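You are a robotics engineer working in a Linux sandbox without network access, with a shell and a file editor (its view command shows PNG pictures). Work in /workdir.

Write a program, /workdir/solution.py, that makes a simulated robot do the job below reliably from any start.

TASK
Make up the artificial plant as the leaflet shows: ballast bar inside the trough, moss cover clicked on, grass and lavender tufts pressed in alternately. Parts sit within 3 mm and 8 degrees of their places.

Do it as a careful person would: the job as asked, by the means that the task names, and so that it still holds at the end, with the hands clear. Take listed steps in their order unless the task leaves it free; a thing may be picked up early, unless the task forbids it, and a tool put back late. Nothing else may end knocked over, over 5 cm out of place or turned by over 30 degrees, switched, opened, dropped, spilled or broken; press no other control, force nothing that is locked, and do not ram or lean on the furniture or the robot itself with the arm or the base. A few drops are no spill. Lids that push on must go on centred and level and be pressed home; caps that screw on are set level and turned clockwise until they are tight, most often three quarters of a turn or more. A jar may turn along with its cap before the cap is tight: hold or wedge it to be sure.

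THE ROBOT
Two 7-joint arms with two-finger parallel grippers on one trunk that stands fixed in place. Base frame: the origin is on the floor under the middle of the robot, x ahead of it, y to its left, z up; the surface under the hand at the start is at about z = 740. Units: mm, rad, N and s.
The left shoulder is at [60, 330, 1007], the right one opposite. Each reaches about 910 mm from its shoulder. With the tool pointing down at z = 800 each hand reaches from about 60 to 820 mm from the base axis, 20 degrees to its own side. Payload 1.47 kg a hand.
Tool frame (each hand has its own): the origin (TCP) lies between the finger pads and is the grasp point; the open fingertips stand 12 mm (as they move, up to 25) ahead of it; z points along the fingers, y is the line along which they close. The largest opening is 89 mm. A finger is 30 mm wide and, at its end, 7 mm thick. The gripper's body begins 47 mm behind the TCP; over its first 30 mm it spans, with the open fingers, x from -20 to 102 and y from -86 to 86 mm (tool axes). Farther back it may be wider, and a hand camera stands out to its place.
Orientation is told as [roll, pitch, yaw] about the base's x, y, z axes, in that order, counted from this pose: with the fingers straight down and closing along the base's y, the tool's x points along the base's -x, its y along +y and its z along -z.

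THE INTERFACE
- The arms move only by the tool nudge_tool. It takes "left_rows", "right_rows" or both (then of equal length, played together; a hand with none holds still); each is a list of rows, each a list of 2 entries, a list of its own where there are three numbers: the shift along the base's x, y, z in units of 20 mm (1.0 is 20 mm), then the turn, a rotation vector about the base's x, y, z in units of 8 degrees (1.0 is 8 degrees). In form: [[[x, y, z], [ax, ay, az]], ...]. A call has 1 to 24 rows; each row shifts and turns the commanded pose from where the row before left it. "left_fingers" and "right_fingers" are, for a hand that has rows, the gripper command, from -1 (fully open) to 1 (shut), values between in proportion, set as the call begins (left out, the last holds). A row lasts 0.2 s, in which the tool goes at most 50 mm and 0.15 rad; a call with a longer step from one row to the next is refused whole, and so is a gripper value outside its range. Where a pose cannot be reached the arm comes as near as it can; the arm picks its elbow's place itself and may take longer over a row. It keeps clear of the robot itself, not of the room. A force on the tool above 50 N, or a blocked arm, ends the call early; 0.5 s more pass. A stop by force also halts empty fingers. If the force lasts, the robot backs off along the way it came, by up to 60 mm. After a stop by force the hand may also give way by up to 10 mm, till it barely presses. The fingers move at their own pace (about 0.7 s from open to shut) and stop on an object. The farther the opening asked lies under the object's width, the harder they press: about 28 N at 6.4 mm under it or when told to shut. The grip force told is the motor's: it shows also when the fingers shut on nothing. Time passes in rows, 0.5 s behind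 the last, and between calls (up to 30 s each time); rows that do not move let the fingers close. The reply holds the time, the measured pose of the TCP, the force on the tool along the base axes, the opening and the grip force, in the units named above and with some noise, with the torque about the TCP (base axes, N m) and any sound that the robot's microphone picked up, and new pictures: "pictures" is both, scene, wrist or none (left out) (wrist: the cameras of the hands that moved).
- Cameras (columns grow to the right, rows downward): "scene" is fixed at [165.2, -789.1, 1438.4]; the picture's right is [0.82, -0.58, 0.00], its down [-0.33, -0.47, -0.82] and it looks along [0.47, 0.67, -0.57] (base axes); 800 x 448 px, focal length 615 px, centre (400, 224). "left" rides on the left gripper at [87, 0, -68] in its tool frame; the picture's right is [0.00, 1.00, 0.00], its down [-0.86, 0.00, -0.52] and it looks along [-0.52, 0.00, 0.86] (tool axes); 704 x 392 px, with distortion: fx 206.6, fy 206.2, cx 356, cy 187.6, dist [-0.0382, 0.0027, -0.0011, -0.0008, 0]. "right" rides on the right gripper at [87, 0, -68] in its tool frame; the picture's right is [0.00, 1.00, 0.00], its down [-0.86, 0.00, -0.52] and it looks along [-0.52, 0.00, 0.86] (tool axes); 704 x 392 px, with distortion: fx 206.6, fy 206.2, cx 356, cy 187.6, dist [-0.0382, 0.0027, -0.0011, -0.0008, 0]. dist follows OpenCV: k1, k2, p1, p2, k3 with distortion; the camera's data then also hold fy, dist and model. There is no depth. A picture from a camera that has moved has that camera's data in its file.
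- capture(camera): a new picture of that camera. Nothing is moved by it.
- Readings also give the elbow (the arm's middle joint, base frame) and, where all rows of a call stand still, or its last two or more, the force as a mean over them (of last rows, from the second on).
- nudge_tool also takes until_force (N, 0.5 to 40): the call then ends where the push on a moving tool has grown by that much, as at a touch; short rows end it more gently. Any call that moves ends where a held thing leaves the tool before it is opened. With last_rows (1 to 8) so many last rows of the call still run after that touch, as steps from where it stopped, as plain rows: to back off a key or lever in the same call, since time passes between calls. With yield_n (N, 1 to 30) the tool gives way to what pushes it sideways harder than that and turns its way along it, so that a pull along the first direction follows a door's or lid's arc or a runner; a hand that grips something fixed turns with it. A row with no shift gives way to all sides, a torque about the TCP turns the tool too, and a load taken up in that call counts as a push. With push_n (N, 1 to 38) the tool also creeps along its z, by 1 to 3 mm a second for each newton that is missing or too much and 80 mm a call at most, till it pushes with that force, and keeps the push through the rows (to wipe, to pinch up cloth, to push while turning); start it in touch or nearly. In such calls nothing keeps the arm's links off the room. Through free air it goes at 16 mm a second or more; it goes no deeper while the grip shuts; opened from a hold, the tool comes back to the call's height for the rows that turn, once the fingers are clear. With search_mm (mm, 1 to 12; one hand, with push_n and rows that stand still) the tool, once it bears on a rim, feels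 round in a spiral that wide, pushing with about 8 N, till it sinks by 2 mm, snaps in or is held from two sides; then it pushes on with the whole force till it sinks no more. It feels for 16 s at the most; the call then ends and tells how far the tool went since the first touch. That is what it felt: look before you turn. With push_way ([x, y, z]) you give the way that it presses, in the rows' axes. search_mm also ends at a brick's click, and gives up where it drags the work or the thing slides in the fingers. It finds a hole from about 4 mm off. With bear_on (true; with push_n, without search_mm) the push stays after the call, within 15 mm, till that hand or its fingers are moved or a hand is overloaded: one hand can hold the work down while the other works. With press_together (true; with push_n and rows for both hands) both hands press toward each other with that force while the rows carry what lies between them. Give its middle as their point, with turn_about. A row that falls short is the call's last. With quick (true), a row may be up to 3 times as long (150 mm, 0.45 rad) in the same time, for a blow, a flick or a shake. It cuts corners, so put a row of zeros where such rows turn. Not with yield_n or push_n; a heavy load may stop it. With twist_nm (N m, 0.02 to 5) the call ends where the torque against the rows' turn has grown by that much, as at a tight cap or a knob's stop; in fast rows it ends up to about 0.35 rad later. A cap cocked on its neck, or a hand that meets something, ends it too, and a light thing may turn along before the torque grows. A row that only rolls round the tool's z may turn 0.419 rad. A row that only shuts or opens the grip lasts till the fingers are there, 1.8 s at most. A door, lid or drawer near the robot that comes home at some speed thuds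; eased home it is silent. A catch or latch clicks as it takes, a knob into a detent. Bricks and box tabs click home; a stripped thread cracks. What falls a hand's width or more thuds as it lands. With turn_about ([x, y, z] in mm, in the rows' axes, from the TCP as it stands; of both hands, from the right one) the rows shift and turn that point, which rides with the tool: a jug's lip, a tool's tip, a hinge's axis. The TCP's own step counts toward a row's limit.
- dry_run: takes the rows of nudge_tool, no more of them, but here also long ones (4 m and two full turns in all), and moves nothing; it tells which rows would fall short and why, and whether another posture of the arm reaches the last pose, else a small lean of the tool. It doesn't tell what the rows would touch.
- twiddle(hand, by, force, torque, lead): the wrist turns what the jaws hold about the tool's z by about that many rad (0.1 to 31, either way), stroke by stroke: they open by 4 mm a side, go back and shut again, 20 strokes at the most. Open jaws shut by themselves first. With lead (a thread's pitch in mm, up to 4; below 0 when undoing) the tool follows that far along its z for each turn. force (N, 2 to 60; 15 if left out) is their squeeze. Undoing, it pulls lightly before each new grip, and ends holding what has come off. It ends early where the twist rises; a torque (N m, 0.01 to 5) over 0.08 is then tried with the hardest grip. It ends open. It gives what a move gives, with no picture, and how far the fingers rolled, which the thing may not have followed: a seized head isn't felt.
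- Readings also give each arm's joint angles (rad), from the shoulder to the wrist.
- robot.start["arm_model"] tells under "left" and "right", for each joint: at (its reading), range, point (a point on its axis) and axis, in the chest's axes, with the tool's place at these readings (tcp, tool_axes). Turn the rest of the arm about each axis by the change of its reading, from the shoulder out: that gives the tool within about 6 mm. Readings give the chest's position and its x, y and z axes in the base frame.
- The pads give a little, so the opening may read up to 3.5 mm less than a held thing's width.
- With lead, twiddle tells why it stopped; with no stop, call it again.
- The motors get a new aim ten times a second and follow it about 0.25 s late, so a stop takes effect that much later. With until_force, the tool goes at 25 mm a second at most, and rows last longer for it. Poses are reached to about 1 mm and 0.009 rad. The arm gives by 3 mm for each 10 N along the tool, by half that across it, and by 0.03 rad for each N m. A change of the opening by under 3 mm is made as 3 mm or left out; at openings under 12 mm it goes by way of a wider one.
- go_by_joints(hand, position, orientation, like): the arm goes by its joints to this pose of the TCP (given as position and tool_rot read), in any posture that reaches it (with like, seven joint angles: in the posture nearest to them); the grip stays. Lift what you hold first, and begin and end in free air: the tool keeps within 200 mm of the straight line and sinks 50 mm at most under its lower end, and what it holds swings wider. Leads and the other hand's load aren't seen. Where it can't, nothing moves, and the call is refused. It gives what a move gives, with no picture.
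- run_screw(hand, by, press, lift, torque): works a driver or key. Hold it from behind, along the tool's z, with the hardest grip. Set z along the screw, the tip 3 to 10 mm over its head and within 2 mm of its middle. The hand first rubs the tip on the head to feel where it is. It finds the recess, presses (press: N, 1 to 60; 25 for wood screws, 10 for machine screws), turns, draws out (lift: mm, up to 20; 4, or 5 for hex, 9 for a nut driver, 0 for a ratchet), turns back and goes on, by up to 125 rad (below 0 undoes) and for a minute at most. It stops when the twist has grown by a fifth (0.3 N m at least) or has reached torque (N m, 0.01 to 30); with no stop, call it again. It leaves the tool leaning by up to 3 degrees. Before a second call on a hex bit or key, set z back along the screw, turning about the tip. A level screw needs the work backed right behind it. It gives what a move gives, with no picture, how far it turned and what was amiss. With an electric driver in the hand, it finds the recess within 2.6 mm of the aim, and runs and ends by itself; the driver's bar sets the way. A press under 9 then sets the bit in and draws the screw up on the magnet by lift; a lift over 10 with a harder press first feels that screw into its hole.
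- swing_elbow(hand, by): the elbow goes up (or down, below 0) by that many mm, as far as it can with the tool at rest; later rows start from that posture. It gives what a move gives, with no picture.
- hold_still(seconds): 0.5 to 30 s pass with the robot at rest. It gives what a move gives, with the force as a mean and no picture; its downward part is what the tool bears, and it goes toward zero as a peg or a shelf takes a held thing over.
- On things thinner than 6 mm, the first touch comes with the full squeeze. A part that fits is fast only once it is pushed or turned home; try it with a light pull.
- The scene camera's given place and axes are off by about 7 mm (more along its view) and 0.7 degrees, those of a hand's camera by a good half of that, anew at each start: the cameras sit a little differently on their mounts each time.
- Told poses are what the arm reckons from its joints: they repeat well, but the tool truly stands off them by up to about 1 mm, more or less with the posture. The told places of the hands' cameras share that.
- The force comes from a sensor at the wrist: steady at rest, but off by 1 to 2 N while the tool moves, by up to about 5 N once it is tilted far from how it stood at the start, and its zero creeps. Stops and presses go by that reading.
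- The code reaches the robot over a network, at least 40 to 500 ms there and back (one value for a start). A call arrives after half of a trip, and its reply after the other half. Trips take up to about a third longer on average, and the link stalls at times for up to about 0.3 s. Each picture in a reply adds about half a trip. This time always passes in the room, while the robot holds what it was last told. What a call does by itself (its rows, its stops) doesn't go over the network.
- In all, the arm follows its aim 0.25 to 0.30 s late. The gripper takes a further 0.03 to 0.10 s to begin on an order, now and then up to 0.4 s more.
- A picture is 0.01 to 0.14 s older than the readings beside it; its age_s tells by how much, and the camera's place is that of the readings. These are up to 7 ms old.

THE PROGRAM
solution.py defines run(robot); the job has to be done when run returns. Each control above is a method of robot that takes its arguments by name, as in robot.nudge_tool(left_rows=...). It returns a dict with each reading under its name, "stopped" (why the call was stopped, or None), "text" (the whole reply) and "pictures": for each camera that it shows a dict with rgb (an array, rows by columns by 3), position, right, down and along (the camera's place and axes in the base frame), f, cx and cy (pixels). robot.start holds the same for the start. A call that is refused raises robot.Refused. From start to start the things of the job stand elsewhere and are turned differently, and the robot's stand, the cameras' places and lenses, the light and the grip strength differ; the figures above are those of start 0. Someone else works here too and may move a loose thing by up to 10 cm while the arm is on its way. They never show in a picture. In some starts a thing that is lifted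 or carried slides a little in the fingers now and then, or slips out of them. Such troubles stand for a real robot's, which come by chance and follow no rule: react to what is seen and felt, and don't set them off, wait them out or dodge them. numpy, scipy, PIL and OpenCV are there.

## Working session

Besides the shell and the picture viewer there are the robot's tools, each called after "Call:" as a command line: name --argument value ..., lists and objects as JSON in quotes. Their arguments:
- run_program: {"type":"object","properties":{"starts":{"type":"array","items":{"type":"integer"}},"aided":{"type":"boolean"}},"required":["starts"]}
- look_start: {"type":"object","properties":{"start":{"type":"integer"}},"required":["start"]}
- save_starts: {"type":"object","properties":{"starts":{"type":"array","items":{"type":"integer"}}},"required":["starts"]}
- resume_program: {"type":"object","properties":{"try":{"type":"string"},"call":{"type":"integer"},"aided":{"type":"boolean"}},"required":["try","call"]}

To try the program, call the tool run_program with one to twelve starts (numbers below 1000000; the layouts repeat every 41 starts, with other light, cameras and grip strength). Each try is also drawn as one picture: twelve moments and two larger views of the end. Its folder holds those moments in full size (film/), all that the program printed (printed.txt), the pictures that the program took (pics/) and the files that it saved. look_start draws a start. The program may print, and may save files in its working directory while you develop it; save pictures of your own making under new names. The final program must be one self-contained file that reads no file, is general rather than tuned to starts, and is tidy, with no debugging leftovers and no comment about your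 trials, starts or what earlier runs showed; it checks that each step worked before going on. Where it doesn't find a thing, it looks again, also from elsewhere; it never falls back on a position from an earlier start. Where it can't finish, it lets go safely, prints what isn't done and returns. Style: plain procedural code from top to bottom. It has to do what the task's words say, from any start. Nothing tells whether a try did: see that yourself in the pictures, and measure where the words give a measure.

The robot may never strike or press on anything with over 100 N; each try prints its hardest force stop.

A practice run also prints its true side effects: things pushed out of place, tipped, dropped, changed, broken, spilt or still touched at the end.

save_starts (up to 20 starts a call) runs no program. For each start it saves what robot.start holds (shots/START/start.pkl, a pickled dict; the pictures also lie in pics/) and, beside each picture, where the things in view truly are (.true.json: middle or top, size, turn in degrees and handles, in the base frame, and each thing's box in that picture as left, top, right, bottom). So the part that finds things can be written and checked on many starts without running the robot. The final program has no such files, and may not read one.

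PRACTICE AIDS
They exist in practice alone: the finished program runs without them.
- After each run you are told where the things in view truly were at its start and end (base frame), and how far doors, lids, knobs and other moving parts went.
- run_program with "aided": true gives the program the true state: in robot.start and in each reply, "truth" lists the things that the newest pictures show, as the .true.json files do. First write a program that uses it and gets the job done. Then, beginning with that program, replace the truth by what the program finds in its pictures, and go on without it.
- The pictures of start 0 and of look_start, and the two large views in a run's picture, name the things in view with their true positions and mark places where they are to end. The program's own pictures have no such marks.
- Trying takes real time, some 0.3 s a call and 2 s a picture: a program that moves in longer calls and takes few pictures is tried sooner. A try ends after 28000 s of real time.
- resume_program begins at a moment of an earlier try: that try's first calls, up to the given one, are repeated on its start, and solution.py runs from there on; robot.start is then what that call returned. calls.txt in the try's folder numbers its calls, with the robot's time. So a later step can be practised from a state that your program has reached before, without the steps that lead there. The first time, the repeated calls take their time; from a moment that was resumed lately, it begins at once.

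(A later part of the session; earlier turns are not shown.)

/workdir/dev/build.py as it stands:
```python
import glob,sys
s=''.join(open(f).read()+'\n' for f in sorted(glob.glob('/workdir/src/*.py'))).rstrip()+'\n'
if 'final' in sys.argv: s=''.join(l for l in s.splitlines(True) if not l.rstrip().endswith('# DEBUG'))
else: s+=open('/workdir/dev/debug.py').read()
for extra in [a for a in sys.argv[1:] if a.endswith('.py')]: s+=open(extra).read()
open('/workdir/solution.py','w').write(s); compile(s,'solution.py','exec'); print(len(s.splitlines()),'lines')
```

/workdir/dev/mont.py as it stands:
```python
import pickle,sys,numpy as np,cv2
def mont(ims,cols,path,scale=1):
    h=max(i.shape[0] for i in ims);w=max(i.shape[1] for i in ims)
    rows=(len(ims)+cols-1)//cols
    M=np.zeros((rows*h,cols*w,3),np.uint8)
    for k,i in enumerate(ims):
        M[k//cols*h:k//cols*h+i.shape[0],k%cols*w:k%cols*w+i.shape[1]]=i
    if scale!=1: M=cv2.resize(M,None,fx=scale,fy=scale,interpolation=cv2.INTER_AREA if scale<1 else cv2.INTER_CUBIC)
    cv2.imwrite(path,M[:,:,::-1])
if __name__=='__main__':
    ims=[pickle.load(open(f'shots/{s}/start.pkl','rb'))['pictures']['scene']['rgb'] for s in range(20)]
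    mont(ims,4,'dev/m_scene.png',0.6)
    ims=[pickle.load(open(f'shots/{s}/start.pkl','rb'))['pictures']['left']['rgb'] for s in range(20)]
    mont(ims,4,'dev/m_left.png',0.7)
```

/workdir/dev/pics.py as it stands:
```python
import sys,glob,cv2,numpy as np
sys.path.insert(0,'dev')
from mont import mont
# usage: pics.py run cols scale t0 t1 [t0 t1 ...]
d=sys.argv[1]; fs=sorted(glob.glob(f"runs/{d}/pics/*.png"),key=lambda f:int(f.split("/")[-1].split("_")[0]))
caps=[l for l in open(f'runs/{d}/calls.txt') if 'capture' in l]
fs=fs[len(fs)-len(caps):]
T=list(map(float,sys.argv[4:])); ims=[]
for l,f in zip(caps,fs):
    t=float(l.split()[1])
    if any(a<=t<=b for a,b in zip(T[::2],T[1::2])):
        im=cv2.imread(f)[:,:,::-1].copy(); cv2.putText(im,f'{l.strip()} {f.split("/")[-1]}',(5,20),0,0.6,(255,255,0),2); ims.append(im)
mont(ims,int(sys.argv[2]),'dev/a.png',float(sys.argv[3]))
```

View /workdir/dev/a.png

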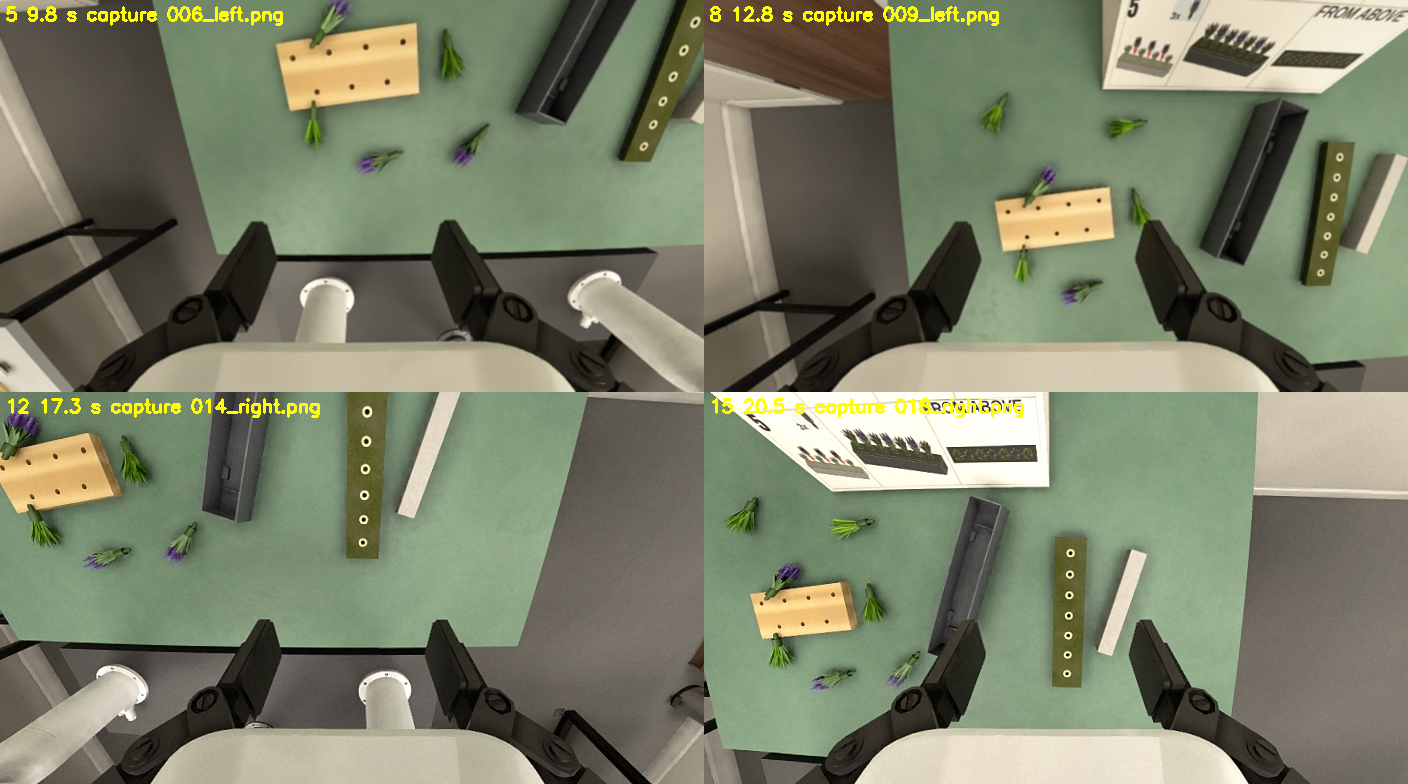

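```bash
cd /workdir && python3 dev/build.py
```

```text
1931 lines
```

Call:
run_program --starts '[139,140,141,142,143,144,145,146,147,148,149,150]'

```text
start 139: the program ran to its end; ended at 1035 s after 621 calls; force stops 0; side effects: none; picture: runs/031_start139/film.png
truly, at the start (base frame, mm): plant trough middle [511.0, 68.0, 765.0], turned 23.0 degrees; ballast bar middle [673.0, -321.0, 754.0], turned -74.0 degrees; moss cover middle [464.0, -127.0, 748.0], turned 176.0 degrees; grass tuft middle [716.0, 140.0, 753.0], turned 10.0 degrees; lavender tuft middle [660.0, 513.0, 753.0], turned 142.0 degrees; grass tuft middle [713.0, 324.0, 753.0], turned -81.0 degrees; lavender tuft middle [697.0, -78.0, 753.0], turned -33.0 degrees; grass tuft middle [490.0, 404.0, 753.0], turned 180.0 degrees; lavender tuft middle [600.0, 477.0, 753.0], turned 28.0 degrees; grass tuft middle [788.0, 459.0, 753.0], turned -66.0 degrees
truly, at the end (base frame, mm): plant trough middle [563.0, -280.0, 765.0], turned 0.0 degrees; moss cover middle [563.0, -280.0, 791.0], turned -180.0 degrees; grass tuft middle [446.0, -280.0, 832.0], turned -94.0 degrees; lavender tuft middle [485.0, -280.0, 832.0], turned -105.0 degrees; grass tuft middle [602.0, -280.0, 832.0], turned -42.0 degrees; lavender tuft middle [563.0, -280.0, 832.0], turned -77.0 degrees; grass tuft middle [524.0, -280.0, 832.0], turned -76.0 degrees; lavender tuft middle [641.0, -279.0, 832.0], turned -12.0 degrees; grass tuft middle [680.0, -279.0, 832.0], turned -80.0 degrees; tuft rack middle [600.0, 345.0, 748.0], turned -90.0 degrees
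truly, parts that move: light switch rocker turns from -7 (shut) to 7 (open) degrees: 7 at the start, 7 to 7 on the way, 7 at the end
The plant is made up.

start 140: the program ran to its end; ended at 1008 s after 603 calls; force stops 0; side effects: none; picture: runs/031_start140/film.png
truly, at the start (base frame, mm): plant trough middle [531.0, -96.0, 765.0], turned -10.0 degrees; ballast bar middle [645.0, -397.0, 754.0], turned 40.0 degrees; moss cover middle [507.0, -210.0, 748.0], turned -175.0 degrees; grass tuft middle [504.0, 303.0, 753.0], turned 111.0 degrees; lavender tuft middle [759.0, 209.0, 753.0], turned -83.0 degrees; grass tuft middle [682.0, 10.0, 753.0], turned -103.0 degrees; lavender tuft middle [322.0, 77.0, 753.0], turned 115.0 degrees; grass tuft middle [672.0, 86.0, 753.0], turned 73.0 degrees; lavender tuft middle [342.0, 134.0, 753.0], turned 148.0 degrees; grass tuft middle [669.0, 186.0, 753.0], turned -169.0 degrees; tuft rack middle [550.0, 145.0, 748.0], turned -90.0 degrees; leaflet middle [854.0, -124.0, 873.0], turned -89.0 degrees
truly, at the end (base frame, mm): plant trough middle [483.0, -319.0, 765.0], turned -60.0 degrees; moss cover middle [483.0, -319.0, 791.0], turned 120.0 degrees; grass tuft middle [542.0, -420.0, 832.0], turned -150.0 degrees; lavender tuft middle [522.0, -386.0, 832.0], turned -159.0 degrees; grass tuft middle [424.0, -218.0, 832.0], turned 137.0 degrees; lavender tuft middle [483.0, -319.0, 832.0], turned -142.0 degrees; grass tuft middle [463.0, -285.0, 832.0], turned -133.0 degrees; lavender tuft middle [444.0, -252.0, 832.0], turned -171.0 degrees; grass tuft middle [503.0, -353.0, 832.0], turned -106.0 degrees; tuft rack middle [550.0, 145.0, 748.0], turned -90.0 degrees
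The plant is made up.

start 141: the program ran to its end; ended at 1493 s after 819 calls; force stops 0; side effects: none; picture: runs/031_start141/film.png
truly, at the start (base frame, mm): plant trough middle [681.0, 178.0, 765.0], turned -89.0 degrees; ballast bar middle [715.0, -411.0, 754.0], turned 129.0 degrees; moss cover middle [453.0, -35.0, 748.0], turned 16.0 degrees; grass tuft middle [351.0, 121.0, 753.0], turned -84.0 degrees; lavender tuft middle [576.0, 223.0, 790.0], turned 137.0 degrees; grass tuft middle [427.0, 91.0, 753.0], turned 173.0 degrees; lavender tuft middle [696.0, -132.0, 753.0], turned -15.0 degrees; grass tuft middle [362.0, 216.0, 753.0], turned 32.0 degrees; lavender tuft middle [520.0, 310.0, 762.0], turned 172.0 degrees; grass tuft middle [480.0, 207.0, 753.0], turned -5.0 degrees; tuft rack middle [550.0, 195.0, 748.0], turned -90.0 degrees; leaflet middle [849.0, -53.0, 873.0], turned -87.0 degrees
truly, at the end (base frame, mm): plant trough middle [543.0, -319.0, 765.0], turned -30.0 degrees; moss cover middle [543.0, -319.0, 791.0], turned -30.0 degrees; grass tuft middle [644.0, -378.0, 832.0], turned -137.0 degrees; lavender tuft middle [475.0, -280.0, 832.0], turned 45.0 degrees; grass tuft middle [576.0, -339.0, 832.0], turned -129.0 degrees; lavender tuft middle [543.0, -319.0, 832.0], turned 157.0 degrees; grass tuft middle [509.0, -300.0, 832.0], turned -173.0 degrees; lavender tuft middle [610.0, -358.0, 832.0], turned -135.0 degrees; grass tuft middle [442.0, -261.0, 832.0], turned -106.0 degrees
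Setback: the fingers did not shut on the bar.
Setback: the grass slipped out of the right hand.
Setback: the lavender slipped out of the left hand.
The plant is made up.

start 142: the program ran to its end; ended at 1113 s after 658 calls; force stops 0; side effects: none; picture: runs/031_start142/film.png
truly, at the start (base frame, mm): plant trough middle [579.0, 113.0, 765.0], turned 166.0 degrees; ballast bar middle [693.0, -247.0, 754.0], turned -7.0 degrees; moss cover middle [607.0, -68.0, 748.0], turned 16.0 degrees; grass tuft middle [439.0, 285.0, 753.0], turned -48.0 degrees; lavender tuft middle [725.0, 260.0, 760.0], turned 93.0 degrees; grass tuft middle [439.0, 454.0, 753.0], turned 106.0 degrees; lavender tuft middle [814.0, 400.0, 753.0], turned -94.0 degrees; grass tuft middle [627.0, 540.0, 753.0], turned 11.0 degrees; lavender tuft middle [590.0, 298.0, 761.0], turned -86.0 degrees; grass tuft middle [772.0, 177.0, 753.0], turned 146.0 degrees; tuft rack middle [650.0, 345.0, 748.0], turned -90.0 degrees
truly, at the end (base frame, mm): plant trough middle [562.0, -219.0, 765.0], turned -180.0 degrees; moss cover middle [562.0, -219.0, 791.0], turned -180.0 degrees; grass tuft middle [679.0, -219.0, 832.0], turned -65.0 degrees; lavender tuft middle [562.0, -219.0, 832.0], turned -100.0 degrees; grass tuft middle [523.0, -220.0, 832.0], turned -98.0 degrees; lavender tuft middle [484.0, -220.0, 832.0], turned -75.0 degrees; grass tuft middle [601.0, -219.0, 832.0], turned -75.0 degrees; lavender tuft middle [640.0, -219.0, 832.0], turned -75.0 degrees; grass tuft middle [445.0, -220.0, 832.0], turned -79.0 degrees; tuft rack middle [650.0, 345.0, 748.0], turned -90.0 degrees
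Setback: the fingers did not shut on the grass.
The plant is made up.

start 143: the program ran to its end; ended at 1139 s after 622 calls; force stops 0; side effects: none; picture: runs/031_start143/film.png
truly, at the start (base frame, mm): plant trough middle [406.0, -121.0, 765.0], turned -150.0 degrees; ballast bar middle [424.0, -526.0, 754.0], turned 51.0 degrees; moss cover middle [535.0, -271.0, 748.0], turned -179.0 degrees; grass tuft middle [713.0, -5.0, 753.0], turned 11.0 degrees; lavender tuft middle [635.0, -19.0, 753.0], turned -23.0 degrees; grass tuft middle [396.0, 75.0, 753.0], turned -134.0 degrees; lavender tuft middle [651.0, -157.0, 753.0], turned -98.0 degrees; grass tuft middle [747.0, 165.0, 753.0], turned 5.0 degrees; lavender tuft middle [342.0, 223.0, 753.0], turned -98.0 degrees; grass tuft middle [471.0, 54.0, 753.0], turned 0.0 degrees; tuft rack middle [550.0, 145.0, 748.0], turned -90.0 degrees
truly, at the end (base frame, mm): plant trough middle [441.0, -359.0, 765.0], turned -90.0 degrees; moss cover middle [441.0, -359.0, 791.0], turned -90.0 degrees; grass tuft middle [441.0, -242.0, 832.0], turned -17.0 degrees; lavender tuft middle [441.0, -437.0, 832.0], turned -169.0 degrees; grass tuft middle [441.0, -476.0, 832.0], turned 165.0 degrees; lavender tuft middle [441.0, -359.0, 832.0], turned 136.0 degrees; grass tuft middle [441.0, -320.0, 832.0], turned 13.0 degrees; lavender tuft middle [441.0, -281.0, 832.0], turned 40.0 degrees; grass tuft middle [441.0, -398.0, 832.0], turned 177.0 degrees; tuft rack middle [550.0, 145.0, 748.0], turned -90.0 degrees
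The plant is made up.

start 144: the program ran to its end; ended at 1200 s after 708 calls; force stops 0; side effects: none; picture: runs/031_start144/film.png
truly, at the start (base frame, mm): plant trough middle [457.0, -152.0, 765.0], turned -35.0 degrees; ballast bar middle [555.0, -473.0, 754.0], turned -138.0 degrees; moss cover middle [563.0, -327.0, 748.0], turned 3.0 degrees; grass tuft middle [643.0, -88.0, 753.0], turned -178.0 degrees; lavender tuft middle [545.0, 340.0, 753.0], turned -6.0 degrees; grass tuft middle [408.0, 27.0, 753.0], turned -144.0 degrees; lavender tuft middle [705.0, 111.0, 753.0], turned 168.0 degrees; grass tuft middle [674.0, -217.0, 753.0], turned -55.0 degrees; lavender tuft middle [647.0, 241.0, 753.0], turned -49.0 degrees; grass tuft middle [694.0, -7.0, 753.0], turned -139.0 degrees; tuft rack middle [550.0, 145.0, 748.0], turned -90.0 degrees
truly, at the end (base frame, mm): plant trough middle [483.0, -318.0, 765.0], turned -60.0 degrees; moss cover middle [483.0, -318.0, 791.0], turned 120.0 degrees; grass tuft middle [463.0, -284.0, 832.0], turned -160.0 degrees; lavender tuft middle [444.0, -250.0, 832.0], turned -141.0 degrees; grass tuft middle [541.0, -419.0, 832.0], turned -163.0 degrees; lavender tuft middle [521.0, -386.0, 832.0], turned 165.0 degrees; grass tuft middle [424.0, -217.0, 832.0], turned 164.0 degrees; lavender tuft middle [483.0, -318.0, 832.0], turned -168.0 degrees; grass tuft middle [502.0, -352.0, 832.0], turned -113.0 degrees; tuft rack middle [550.0, 145.0, 748.0], turned -90.0 degrees
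Setback: the bar has shifted in the fingers.
Setback: the bar has shifted in the fingers.
Setback: the bar has shifted in the fingers.
The plant is made up.

start 145: the program ran to its end; ended at 1471 s after 822 calls; force stops 0; side effects: none; picture: runs/031_start145/film.png
truly, at the start (base frame, mm): plant trough middle [565.0, 58.0, 765.0], turned -89.0 degrees; ballast bar middle [578.0, -336.0, 754.0], turned -17.0 degrees; moss cover middle [576.0, -181.0, 748.0], turned -14.0 degrees; grass tuft middle [317.0, 320.0, 753.0], turned -86.0 degrees; lavender tuft middle [450.0, 360.0, 753.0], turned -161.0 degrees; grass tuft middle [663.0, 530.0, 753.0], turned -94.0 degrees; lavender tuft middle [711.0, 380.0, 753.0], turned 84.0 degrees; grass tuft middle [442.0, 36.0, 753.0], turned 171.0 degrees; lavender tuft middle [664.0, 192.0, 753.0], turned -177.0 degrees; grass tuft middle [662.0, 19.0, 753.0], turned -145.0 degrees; tuft rack middle [550.0, 345.0, 748.0], turned -90.0 degrees
truly, at the end (base frame, mm): plant trough middle [583.0, -319.0, 765.0], turned -90.0 degrees; moss cover middle [583.0, -319.0, 791.0], turned -90.0 degrees; grass tuft middle [582.0, -202.0, 832.0], turned 22.0 degrees; lavender tuft middle [583.0, -319.0, 832.0], turned 17.0 degrees; grass tuft middle [583.0, -436.0, 832.0], turned -166.0 degrees; lavender tuft middle [582.0, -241.0, 832.0], turned 131.0 degrees; grass tuft middle [583.0, -358.0, 832.0], turned -158.0 degrees; lavender tuft middle [583.0, -397.0, 832.0], turned -164.0 degrees; grass tuft middle [583.0, -280.0, 832.0], turned 17.0 degrees; tuft rack middle [550.0, 345.0, 748.0], turned -90.0 degrees
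truly, parts that move: light switch rocker turns from -7 (shut) to 7 (open) degrees: 7 at the start, 7 to 7 on the way, 7 at the end
Setback: the bar has shifted in the fingers.
Setback: the bar slipped out of the right hand.
Setback: the bar has shifted in the fingers.
Setback: the bar has shifted in the fingers.
Setback: the lavender slipped out of the right hand.
The plant is made up.

start 146: the program ran to its end; ended at 1429 s after 857 calls; force stops 0; side effects: none; picture: runs/031_start146/film.png
truly, at the start (base frame, mm): plant trough middle [549.0, -82.0, 765.0], turned -81.0 degrees; ballast bar middle [691.0, -146.0, 754.0], turned -112.0 degrees; moss cover middle [581.0, -331.0, 748.0], turned 12.0 degrees; grass tuft middle [721.0, 159.0, 753.0], turned 101.0 degrees; lavender tuft middle [619.0, 179.0, 753.0], turned 3.0 degrees; grass tuft middle [697.0, 278.0, 753.0], turned 122.0 degrees; lavender tuft middle [596.0, 329.0, 753.0], turned -65.0 degrees; grass tuft middle [456.0, 187.0, 753.0], turned -8.0 degrees; lavender tuft middle [418.0, -4.0, 753.0], turned -23.0 degrees; grass tuft middle [692.0, 51.0, 753.0], turned -55.0 degrees; tuft rack middle [550.0, 195.0, 748.0], turned -90.0 degrees
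truly, at the end (base frame, mm): plant trough middle [623.0, -299.0, 765.0], turned -90.0 degrees; moss cover middle [623.0, -299.0, 791.0], turned 90.0 degrees; grass tuft middle [622.0, -260.0, 832.0], turned 46.0 degrees; lavender tuft middle [622.0, -221.0, 832.0], turned -29.0 degrees; grass tuft middle [623.0, -416.0, 832.0], turned -158.0 degrees; lavender tuft middle [623.0, -299.0, 832.0], turned -74.0 degrees; grass tuft middle [622.0, -182.0, 832.0], turned -5.0 degrees; lavender tuft middle [623.0, -377.0, 832.0], turned -165.0 degrees; grass tuft middle [623.0, -338.0, 832.0], turned -104.0 degrees; tuft rack middle [550.0, 195.0, 748.0], turned -90.0 degrees
Setback: the grass slipped out of the right hand.
Setback: the tuft does not sit well in the right hand.
Setback: the lavender slipped out of the left hand.
The plant is made up.

start 147: the program ran to its end; ended at 1486 s after 833 calls; force stops 0; side effects: none; picture: runs/031_start147/film.png
truly, at the start (base frame, mm): plant trough middle [610.0, 20.0, 765.0], turned -90.0 degrees; ballast bar middle [503.0, -8.0, 754.0], turned 99.0 degrees; moss cover middle [579.0, -222.0, 748.0], turned -12.0 degrees; grass tuft middle [474.0, 178.0, 753.0], turned -25.0 degrees; lavender tuft middle [660.0, 496.0, 753.0], turned -53.0 degrees; grass tuft middle [452.0, 331.0, 753.0], turned -92.0 degrees; lavender tuft middle [695.0, 155.0, 753.0], turned 132.0 degrees; grass tuft middle [367.0, 217.0, 753.0], turned 92.0 degrees; lavender tuft middle [681.0, 228.0, 753.0], turned -43.0 degrees; grass tuft middle [821.0, 283.0, 753.0], turned 40.0 degrees; tuft rack middle [600.0, 295.0, 748.0], turned -90.0 degrees
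truly, at the end (base frame, mm): plant trough middle [643.0, -258.0, 765.0], turned -90.0 degrees; moss cover middle [643.0, -258.0, 791.0], turned -90.0 degrees; grass tuft middle [643.0, -297.0, 832.0], turned -22.0 degrees; lavender tuft middle [643.0, -258.0, 832.0], turned 15.0 degrees; grass tuft middle [642.0, -375.0, 832.0], turned 172.0 degrees; lavender tuft middle [643.0, -336.0, 832.0], turned 136.0 degrees; grass tuft middle [643.0, -141.0, 832.0], turned -45.0 degrees; lavender tuft middle [643.0, -180.0, 832.0], turned 154.0 degrees; grass tuft middle [643.0, -219.0, 832.0], turned -48.0 degrees; tuft rack middle [600.0, 295.0, 748.0], turned -90.0 degrees
truly, parts that move: light switch rocker turns from -7 (shut) to 7 (open) degrees: 7 at the start, 7 to 7 on the way, 7 at the end
Setback: the grass slipped out of the right hand.
Setback: the tuft does not sit well in the right hand.
The plant is made up.

start 148: the program ran to its end; ended at 1155 s after 610 calls; force stops 0; side effects: none; picture: runs/031_start148/film.png
truly, at the start (base frame, mm): plant trough middle [425.0, -129.0, 765.0], turned 2.0 degrees; ballast bar middle [667.0, -437.0, 754.0], turned -5.0 degrees; moss cover middle [439.0, -288.0, 748.0], turned 12.0 degrees; grass tuft middle [330.0, 152.0, 753.0], turned 55.0 degrees; lavender tuft middle [573.0, 386.0, 753.0], turned -2.0 degrees; grass tuft middle [751.0, 154.0, 753.0], turned 8.0 degrees; lavender tuft middle [491.0, 334.0, 753.0], turned -34.0 degrees; grass tuft middle [522.0, 4.0, 753.0], turned -20.0 degrees; lavender tuft middle [709.0, 265.0, 753.0], turned -165.0 degrees; grass tuft middle [656.0, -158.0, 753.0], turned -171.0 degrees; tuft rack middle [550.0, 195.0, 748.0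], turned -90.0 degrees
truly, at the end (base frame, mm): plant trough middle [482.0, -320.0, 765.0], turned -60.0 degrees; moss cover middle [482.0, -320.0, 791.0], turned -60.0 degrees; grass tuft middle [502.0, -354.0, 832.0], turned -126.0 degrees; lavender tuft middle [482.0, -320.0, 832.0], turned -143.0 degrees; grass tuft middle [463.0, -286.0, 832.0], turned -166.0 degrees; lavender tuft middle [522.0, -388.0, 832.0], turned -167.0 degrees; grass tuft middle [424.0, -219.0, 832.0], turned -158.0 degrees; lavender tuft middle [443.0, -253.0, 832.0], turned -127.0 degrees; grass tuft middle [541.0, -421.0, 832.0], turned -100.0 degrees
The plant is made up.

start 149: the program ran to its end; ended at 1216 s after 592 calls; force stops 0; side effects: none; picture: runs/031_start149/film.png
truly, at the start (base frame, mm): plant trough middle [560.0, -80.0, 765.0], turned -90.0 degrees; ballast bar middle [573.0, -415.0, 754.0], turned 150.0 degrees; moss cover middle [568.0, -301.0, 748.0], turned 2.0 degrees; grass tuft middle [475.0, -21.0, 753.0], turned -154.0 degrees; lavender tuft middle [709.0, 297.0, 760.0], turned 99.0 degrees; grass tuft middle [539.0, 261.0, 753.0], turned 36.0 degrees; lavender tuft middle [380.0, -43.0, 753.0], turned 175.0 degrees; grass tuft middle [447.0, 143.0, 753.0], turned 73.0 degrees; lavender tuft middle [664.0, -108.0, 753.0], turned -135.0 degrees; grass tuft middle [428.0, 252.0, 753.0], turned 104.0 degrees; tuft rack middle [634.0, 219.0, 748.0], turned -90.0 degrees
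truly, at the end (base frame, mm): plant trough middle [523.0, -359.0, 765.0], turned -90.0 degrees; moss cover middle [523.0, -359.0, 791.0], turned 90.0 degrees; grass tuft middle [523.0, -476.0, 832.0], turned 163.0 degrees; lavender tuft middle [523.0, -359.0, 832.0], turned -174.0 degrees; grass tuft middle [524.0, -242.0, 832.0], turned -155.0 degrees; lavender tuft middle [523.0, -437.0, 832.0], turned 175.0 degrees; grass tuft middle [523.0, -398.0, 832.0], turned -176.0 degrees; lavender tuft middle [524.0, -281.0, 832.0], turned 48.0 degrees; grass tuft middle [523.0, -320.0, 832.0], turned -29.0 degrees; tuft rack middle [634.0, 219.0, 748.0], turned -90.0 degrees
truly, parts that move: light switch rocker turns from -7 (shut) to 7 (open) degrees: 7 at the start, 7 to 7 on the way, 7 at the end
The plant is made up.

start 150: the program ran to its end; ended at 1385 s after 735 calls; force stops 0; side effects: none; picture: runs/031_start150/film.png
truly, at the start (base frame, mm): plant trough middle [447.0, -115.0, 765.0], turned -179.0 degrees; ballast bar middle [585.0, -472.0, 754.0], turned 145.0 degrees; moss cover middle [548.0, -317.0, 748.0], turned 9.0 degrees; grass tuft middle [341.0, 172.0, 753.0], turned -122.0 degrees; lavender tuft middle [372.0, 354.0, 753.0], turned 85.0 degrees; grass tuft middle [455.0, -1.0, 753.0], turned 1.0 degrees; lavender tuft middle [632.0, -181.0, 753.0], turned -56.0 degrees; grass tuft middle [509.0, 34.0, 753.0], turned 47.0 degrees; lavender tuft middle [632.0, 201.0, 753.0], turned -177.0 degrees; grass tuft middle [635.0, -23.0, 753.0], turned 142.0 degrees; tuft rack middle [550.0, 195.0, 748.0], turned -90.0 degrees
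truly, at the end (base frame, mm): plant trough middle [483.0, -320.0, 765.0], turned 120.0 degrees; moss cover middle [483.0, -320.0, 791.0], turned -60.0 degrees; grass tuft middle [463.0, -286.0, 832.0], turned -164.0 degrees; lavender tuft middle [522.0, -387.0, 832.0], turned 58.0 degrees; grass tuft middle [502.0, -354.0, 832.0], turned -135.0 degrees; lavender tuft middle [483.0, -320.0, 832.0], turned -74.0 degrees; grass tuft middle [541.0, -421.0, 832.0], turned 47.0 degrees; lavender tuft middle [444.0, -252.0, 832.0], turned -104.0 degrees; grass tuft middle [425.0, -218.0, 832.0], turned -156.0 degrees; tuft rack middle [550.0, 195.0, 748.0], turned -90.0 degrees
Setback: the grass slipped out of the right hand.
Setback: the lavender slipped out of the right hand.
The plant is made up.
```

View /workdir/runs/031_start145/film.png

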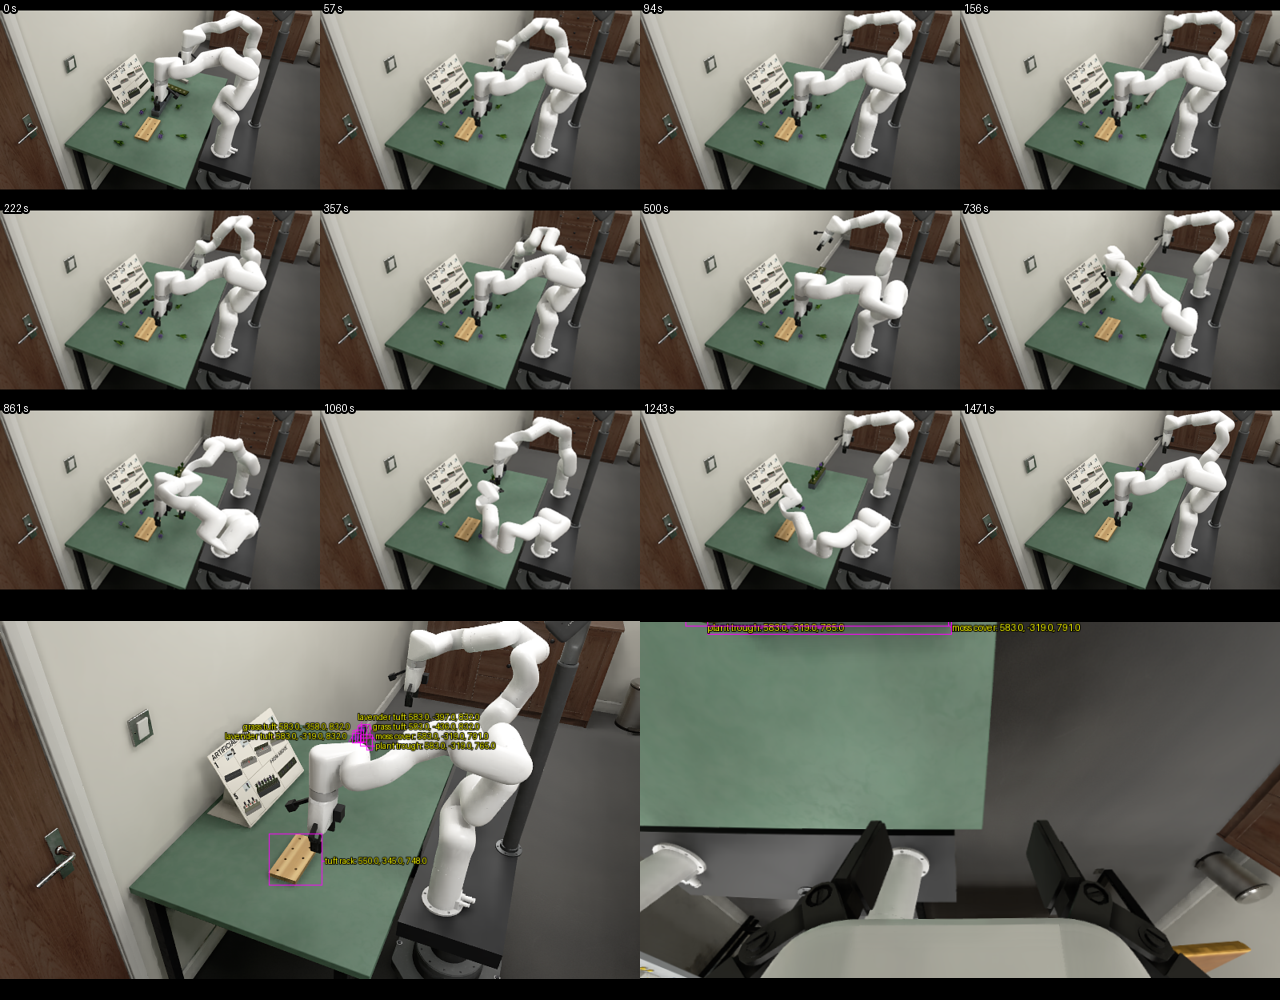

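```bash
cd /workdir; python3 dev/build.py final >/dev/null; cp solution.py dev/good_031.py; python3 dev/build.py; ls runs/031_start145 runs/031_start145/film; du -sh runs; df -h /workdir | tail -1; grep -E "STEP|Setback|in hand|grasp|stopped|lowered|seated|put down" runs/031_start145/notes.txt | head -50 | cut -c1-200;  grep -E "STEP|Setback|in hand|grasp|stopped|lowered|seated|put down" runs/031_start144/notes.txt | head -30 | cut -c1-200
```

```text
1931 lines
runs/031_start145:
calls.txt
film
film.png
keep_01_offered.pkl
keep_02_inspect.pkl
keep_03_offered.pkl
keep_04_inspect.pkl
keep_05_offered.pkl
keep_06_inspect.pkl
keep_07_offered.pkl
keep_08_inspect.pkl
notes.txt
pics
printed.txt
solution.py

runs/031_start145/film:
00_0s.png
01_57s.png
02_94s.png
03_156s.png
04_222s.png
05_357s.png
06_500s.png
07_736s.png
08_861s.png
09_1060s.png
10_1243s.png
11_1471s.png
5.2G	runs
/dev/vda        252G  6.7G   75G   9% /
8 STEP survey () 0
24 STEP calibrate ('right', 'cover') 0
43 STEP put_bar_in () 0
62 grasp right bar 30.00 [-0.21  0.75 -0.03]
69 in hand [ 0.83 -0.83 -3.05] 0.25 0.89 None None
69 Setback: the bar has shifted in the fingers
86 put down right <bar [ 440. -440.  768.] h90.0> 2.40
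113 STEP put_bar_in () 1
141 grasp right bar 30.00 [ 0.09 -0.29 -1.13]
148 stopped stopped in row 24 (right hand): the held thing left the tool; the commanded 0.00 [440.5 -94.2 890.5]
148 Setback: the bar slipped out of the right hand
176 STEP put_bar_in () 2
202 grasp right bar 27.90 [ 0.29 -0.36  0.07]
207 in hand [ 0.7  -0.72 -4.79] 0.46 0.87 None None
207 Setback: the bar has shifted in the fingers
224 put down right <bar [ 440. -440.  768.] h90.0> 0.30
250 STEP put_bar_in () 3
276 grasp right bar 27.90 [-0.01 -0.01 -0.23]
285 in hand [-0.24 -1.28 -5.71] 0.14 0.85 None None
285 Setback: the bar has shifted in the fingers
302 put down right <bar [ 440. -440.  768.] h90.0> 3.80
330 STEP put_bar_in () 4
357 grasp right bar 27.90 [ 0.26 -0.74 -1.13]
366 in hand [-0.8  -0.75 -2.32] 0.39 0.72 None None
373 bar lowered 2.00 [-0.7, 0.4, -2.3]
385 bar seated [0.3  0.41 0.  ] [ 0.   0.  -0.2] 1.00
385 STEP click_cover_on () 0
403 grasp right cover 58.00 [ 0.19 -0.12 -1.05]
409 in hand [ 0.6  -0.8   0.23] 0.38 1.00 [1, 2, 3, 4] 0.18
426 STEP clear_round_planter () 0
447 grasp right planter 58.00 [-1.02  0.44 -0.15]
458 put down right <planter [ 580.  -320.   799.5] h90.0> -0.20
463 STEP calibrate ('left', 'planter') 0
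484 STEP survey () 0
503 STEP plant (0,) 0
521 grasp left grass 14.00 [ 0.17 -0.32 -0.56]
609 STEP plant (2,) 0
635 grasp left grass 14.00 [0.24 0.02 0.92]
721 STEP plant (4,) 0
747 grasp left grass 14.00 [0.51 0.61 0.28]
833 STEP plant (6,) 0
856 grasp right grass 32.00 [0.15 0.12 1.01]
866 put down right <g [380.8 200.  753. ] h180 s11 q1.46> 0.31
895 grasp left grass 14.00 [-0.21 -0.24 -0.29]
977 STEP plant (1,) 0
1004 grasp left lavender 14.00 [0.02 0.34 0.33]
1093 STEP plant (3,) 0
1117 grasp left lavender 14.00 [-0.07 -0.17  0.26]
1207 STEP plant (5,) 0
1235 grasp left lavender 15.20 [-0.08 -0.8   0.68]
8 STEP survey () 0
22 STEP calibrate ('right', 'cover') 0
39 STEP put_bar_in () 0
58 grasp right bar 30.00 [ 0.64 -0.57 -0.03]
64 in hand [-3.2  -1.49 -0.76] 0.08 0.91 None None
64 Setback: the bar has shifted in the fingers
85 put down right <bar [ 480. -480.  768.] h180.0> 0.39
114 STEP put_bar_in () 1
137 grasp right bar 30.00 [-0.35 -0.53 -0.33]
143 in hand [ 4.44 -0.55 -3.92] 1.12 0.51 None None
143 Setback: the bar has shifted in the fingers
157 put down right <bar [ 660. -480.  768.] h180.0> 0.40
179 STEP put_bar_in () 2
200 grasp right bar 30.00 [-0.05  0.57 -0.43]
207 in hand [-1.1  -0.12  0.88] 2.59 0.47 None None
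207 Setback: the bar has shifted in the fingers
222 put down right <bar [ 660. -480.  768.] h180.0> 0.00
247 STEP put_bar_in () 3
269 grasp right bar 30.00 [-0.49  0.97 -0.23]
276 in hand [ 0.82 -0.45 -2.26] 1.13 0.70 None None
283 bar lowered 1.10 [0.1, -0.3, -2.5]
293 bar seated [0.39 1.85 0.  ] [0.   0.   0.02] 1.00
293 STEP click_cover_on () 0
309 grasp right cover 58.10 [ 0.38 -0.22  0.05]
316 in hand [-1.33 -1.61  0.32] 0.12 1.00 [2, 3, 4, 5] 0.17
332 STEP clear_round_planter () 0
353 grasp right planter 58.10 [-0.62 -0.59 -0.95]
362 put down right <planter [ 480.  -320.   799.5] h120.0> -0.10
366 STEP calibrate ('left', 'planter') 0
384 STEP survey () 0
```

```bash
cd /workdir && for d in runs/02[4-9]_* runs/03*; do echo -n "$(basename $d) slips=$(grep -c 'slipped' $d/notes.txt) : "; grep -E "in hand.*None None|bar lowered|bar slipped" $d/notes.txt | sed -e 's/None None//; s/^[0-9]* //; s/in hand//; s/\[-\?[0-9.]*, .*//' | tr '\n' '|' | cut -c1-260; echo; done; python3 dev/pics.py 031_start144 2 1 60 64.5 139 143.5 203 207.5 272 276.5
```

```text
024_start100 slips=2 :  [-2.15 -0.47 -0.76] 0.19 0.84 |bar lowered 1.10 |

024_start101 slips=0 :  [-0.83 -0.16 -0.42] 0.82 0.91 |bar lowered 1.00 |

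024_start102 slips=0 :  [ 0.63 -1.33  0.19] 0.37 0.88 |bar lowered 0.80 |

024_start103 slips=3 :  [ 2.51  1.28 -0.86] 0.11 0.86 |bar lowered 0.20 |

024_start104 slips=0 :  [-1.09  0.94 -0.77] 0.37 0.85 |bar lowered 1.20 |

024_start105 slips=0 :  [ 0.91  0.33 -0.79] 0.09 0.90 |bar lowered 1.40 |

024_start106 slips=0 :  [ 0.77 -0.56 -1.11] 0.15 0.87 |bar lowered 1.10 |

024_start107 slips=0 :  [-0.18  1.02  0.18] 0.11 0.93 |bar lowered 1.40 |

025_start103 slips=0 : 
026_start110 slips=0 :  [ 0.52  1.57 -0.56] 0.49 0.92 | [ 0.05 -1.48 -0.21] 0.81 0.90 |bar lowered 0.80 |

026_start111 slips=1 :  [-1.52  1.02 -0.27] 0.20 0.92 |bar lowered 0.40 |

026_start112 slips=0 :  [ 0.93 -0.68 -0.67] 0.05 0.87 |bar lowered 1.90 |

026_start113 slips=8 :  [ 4.7   0.85 -0.25] 0.42 0.86 | [-1.08  1.01 -0.13] 0.62 0.83 |bar lowered 1.20 |

026_start114 slips=0 :  [ 0.46  0.05 -0.26] 0.39 0.92 |bar lowered 0.90 |

026_start115 slips=0 :  [-0.36  0.88 -1.11] 0.10 0.93 | [-0.42  0.99  0.64] 1.15 0.87 |bar lowered 0.60 |

026_start116 slips=0 :  [-2.98  0.1  -0.91] 0.05 0.93 | [ 2.33  0.05 -1.38] 0.10 0.95 |bar lowered 0.60 |

026_start117 slips=3 :  [ 0.16 -0.23 -0.5 ] 0.00 0.88 |bar lowered 1.10 |

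027_start114 slips=0 :  [ 0.32 -0.74  0.13] 0.45 0.94 |bar lowered 1.00 |

027_start118 slips=0 :  [ 1.53 -1.31 -0.8 ] 0.67 0.87 |bar lowered -0.40 |

027_start119 slips=2 : Setback: the bar slipped out of the right hand| [ 4.41  0.02 -1.53] 11.04 0.14 |Setback: the bar slipped out of the right hand| [-0.77  0.65 -0.05] 0.44 0.87 |bar lowered 0.50 |

027_start120 slips=0 :  [-0.8   1.17 -1.37] 0.67 0.87 |bar lowered 0.60 |

027_start123 slips=0 :  [-1.21 -0.28 -0.72] 0.30 0.94 |bar lowered 1.30 |

027_start124 slips=1 :  [ 0.03 -0.57 -3.99] 0.25 0.92 | [ 0.46 -1.13 -0.97] 0.15 0.89 |bar lowered 0.90 |

027_start125 slips=0 :  [-0.95 -1.8  -0.14] 0.18 0.85 |bar lowered 0.20 |

027_start126 slips=0 :  [0.45 0.87 0.77] 0.29 0.86 |bar lowered 1.90 |

028_start114 slips=0 :  [ 0.03 -0.08 -0.01] 0.06 0.91 |bar lowered 1.10 |

028_start118 slips=0 :  [ 1.39 -1.05 -0.52] 0.51 0.89 |bar lowered -0.60 |

029_start127 slips=0 :  [-0.77 -0.56 -0.28] 0.07 0.93 |bar lowered 0.60 |

029_start128 slips=3 :  [-1.6  -0.11  0.46] 1.39 0.88 | [ 0.55  0.05 -0.55] 0.44 0.84 |bar lowered 1.40 |

029_start129 slips=7 : Setback: the bar slipped out of the right hand| [ 1.09  0.22 -0.05] 0.37 0.85 |bar lowered 0.60 |

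029_start130 slips=1 : Setback: the bar slipped out of the right hand| [ 0.29 -0.27 -1.36] 0.16 0.84 |bar lowered 1.30 |

029_start131 slips=0 :  [ 0.98 -1.48 -1.42] 0.23 0.91 |bar lowered 1.20 |

029_start132 slips=1 :  [ 0.08  0.1  -0.09] 0.34 0.91 |bar lowered 1.70 |

029_start133 slips=0 :  [-2.46 -0.47  0.85] 3.64 0.56 | [-1.92 -0.3   3.17] 2.29 0.55 | [-2.85 -0.41  0.61] 3.37 0.54 | [-2.72 -0.44  0.81] 3.34 0.53 | [-1.54 -0.48  2.57] 2.71 0.33 | [-1.33 -0.55  2.28] 2.50 0.55 |

029_start134 slips=0 :  [ 1.58 -1.11 -0.5 ] 1.11 0.61 |bar lowered 0.70 |

029_start135 slips=1 :  [-2.17  0.33 -5.78] 2.81 0.77 | [-2.04  0.32 -8.68] 1.08 0.92 |Setback: the bar slipped out of the right hand| [ 0.03 -0.04 -9.56] 0.60 0.85 | [-1.89  0.01 -3.67] 2.31 0.60 | [-2.23  0.13 -4.49] 2.99 0.73 |

029_start136 slips=0 :  [-0.52  1.19 -0.04] 0.50 0.86 |bar lowered 0.80 |

029_start137 slips=4 :  [ 0.32 -0.51 -0.49] 0.19 0.94 |bar lowered 0.90 |

029_start138 slips=0 :  [-3.04  0.49 -0.46] 5.52 0.35 | [-0.16  1.33 -1.02] 0.08 0.70 |bar lowered 1.30 |

030_start128 slips=1 :  [-1.13 -0.21 -1.48] 0.27 0.89 |bar lowered 0.40 |

030_start133 slips=3 :  [-1.52 -1.68 -0.17] 0.38 0.92 |bar lowered 1.30 |

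030_start135 slips=1 :  [-0.47  0.73  0.34] 0.92 0.89 |bar lowered 2.00 |

030_start138 slips=0 :  [-1.82  1.66 -0.5 ] 0.01 0.87 |bar lowered 1.00 |

031_start139 slips=0 :  [ 1.52 -0.11 -0.64] 0.02 0.89 |bar lowered 0.60 |

031_start140 slips=0 :  [-0.35 -1.52 -0.06] 0.47 0.73 |bar lowered -0.40 |

031_start141 slips=2 :  [ 1.32  1.67 -1.35] 0.08 0.88 |bar lowered 0.50 |

031_start142 slips=0 :  [-0.51  1.13 -0.56] 0.27 0.83 |bar lowered 0.80 |

031_start143 slips=0 :  [-0.07  1.19  0.28] 0.69 0.88 |bar lowered 0.30 |

031_start144 slips=0 :  [-3.2  -1.49 -0.76] 0.08 0.91 | [ 4.44 -0.55 -3.92] 1.12 0.51 | [-1.1  -0.12  0.88] 2.59 0.47 | [ 0.82 -0.45 -2.26] 1.13 0.70 |bar lowered 1.10 |

031_start145 slips=2 :  [ 0.83 -0.83 -3.05] 0.25 0.89 |Setback: the bar slipped out of the right hand| [ 0.7  -0.72 -4.79] 0.46 0.87 | [-0.24 -1.28 -5.71] 0.14 0.85 | [-0.8  -0.75 -2.32] 0.39 0.72 |bar lowered 2.00 |

031_start146 slips=2 :  [-0.13 -0.96 -0.04] 0.21 0.85 |bar lowered 1.00 |

031_start147 slips=1 :  [ 1.  -1.  -0.6] 0.25 0.92 |bar lowered 1.40 |

031_start148 slips=0 :  [ 0.36 -0.95 -0.21] 0.02 0.86 |bar lowered 1.70 |

031_start149 slips=0 :  [-1.71  0.89 -0.24] 0.03 0.91 |bar lowered 1.70 |

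031_start150 slips=2 :  [-1.63 -1.17  1.45] 0.87 0.90 |bar lowered 0.40 |
```

View /workdir/dev/a.png

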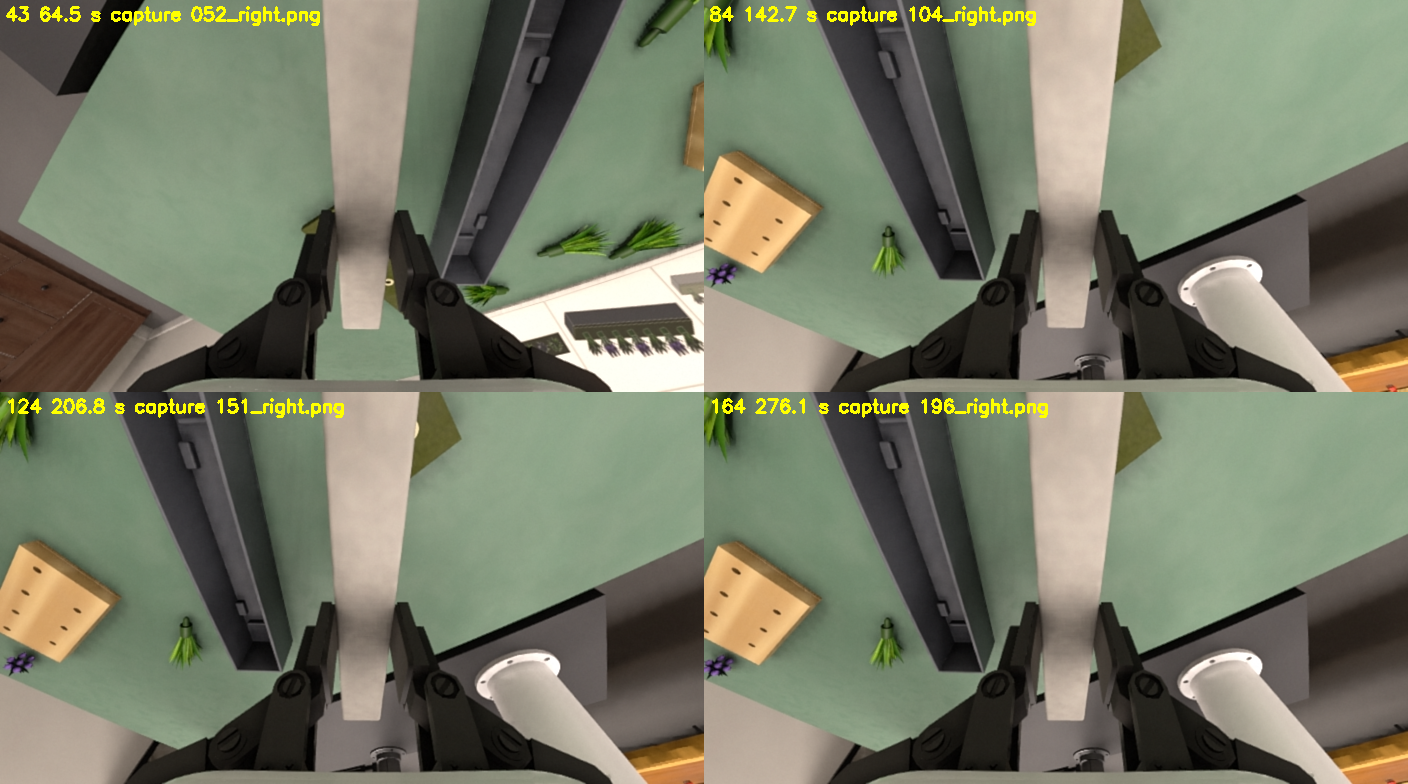

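```bash
cd /workdir && python3 dev/pics.py 031_start145 2 1 66 69.5 204 207.5 281 285.5 362 366.5; grep -E "calibrate|measure right <bar|measure right <trough" runs/031_start145/notes.txt | head -20 | cut -c1-160
```

```text
24 STEP calibrate ('right', 'cover') 0
43 calibrate right [ 1.74  3.19 -6.23 -0.01  0.01  0.  ] 17 0.19 <cover [ 577. -180.  757.] h166.2>
46 measure right <trough [565.7  58.4 790. ] h91.3> 0.98 6.43 None None
51 measure right <bar [ 578.2 -334.   768. ] h162.9> 1.00 8.24 None None
124 measure right <trough [565.8  58.7 790. ] h91.3> 1.00 1.70 None None
131 measure right <bar [ 440.8 -440.4  768. ] h89.8> 1.00 11.07 None None
186 measure right <trough [565.8  58.8 790. ] h91.3> 1.00 2.45 None None
191 measure right <bar [ 399.8 -110.4  768. ] h85.9> 1.00 9.41 None None
259 measure right <trough [565.9  58.6 790. ] h91.3> 1.00 7.43 None None
266 measure right <bar [ 442.5 -440.3  768. ] h89.6> 1.00 1.16 None None
340 measure right <trough [565.7  58.9 790. ] h91.2> 1.00 1.31 None None
346 measure right <bar [ 440.2 -440.4  768. ] h89.9> 0.99 11.47 None None
384 measure right <trough [565.9  58.7 790. ] h91.2> 1.00 0.42 None None
388 measure right <trough [565.9  58.9 790. ] h91.2> 1.00 0.15 None None
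463 STEP calibrate ('left', 'planter') 0
484 calibrate left [-0.63  3.43  7.42 -0.01  0.01 -0.  ] 17 0.18 <planter [ 581.8 -320.8  799.5] h90.2>
```

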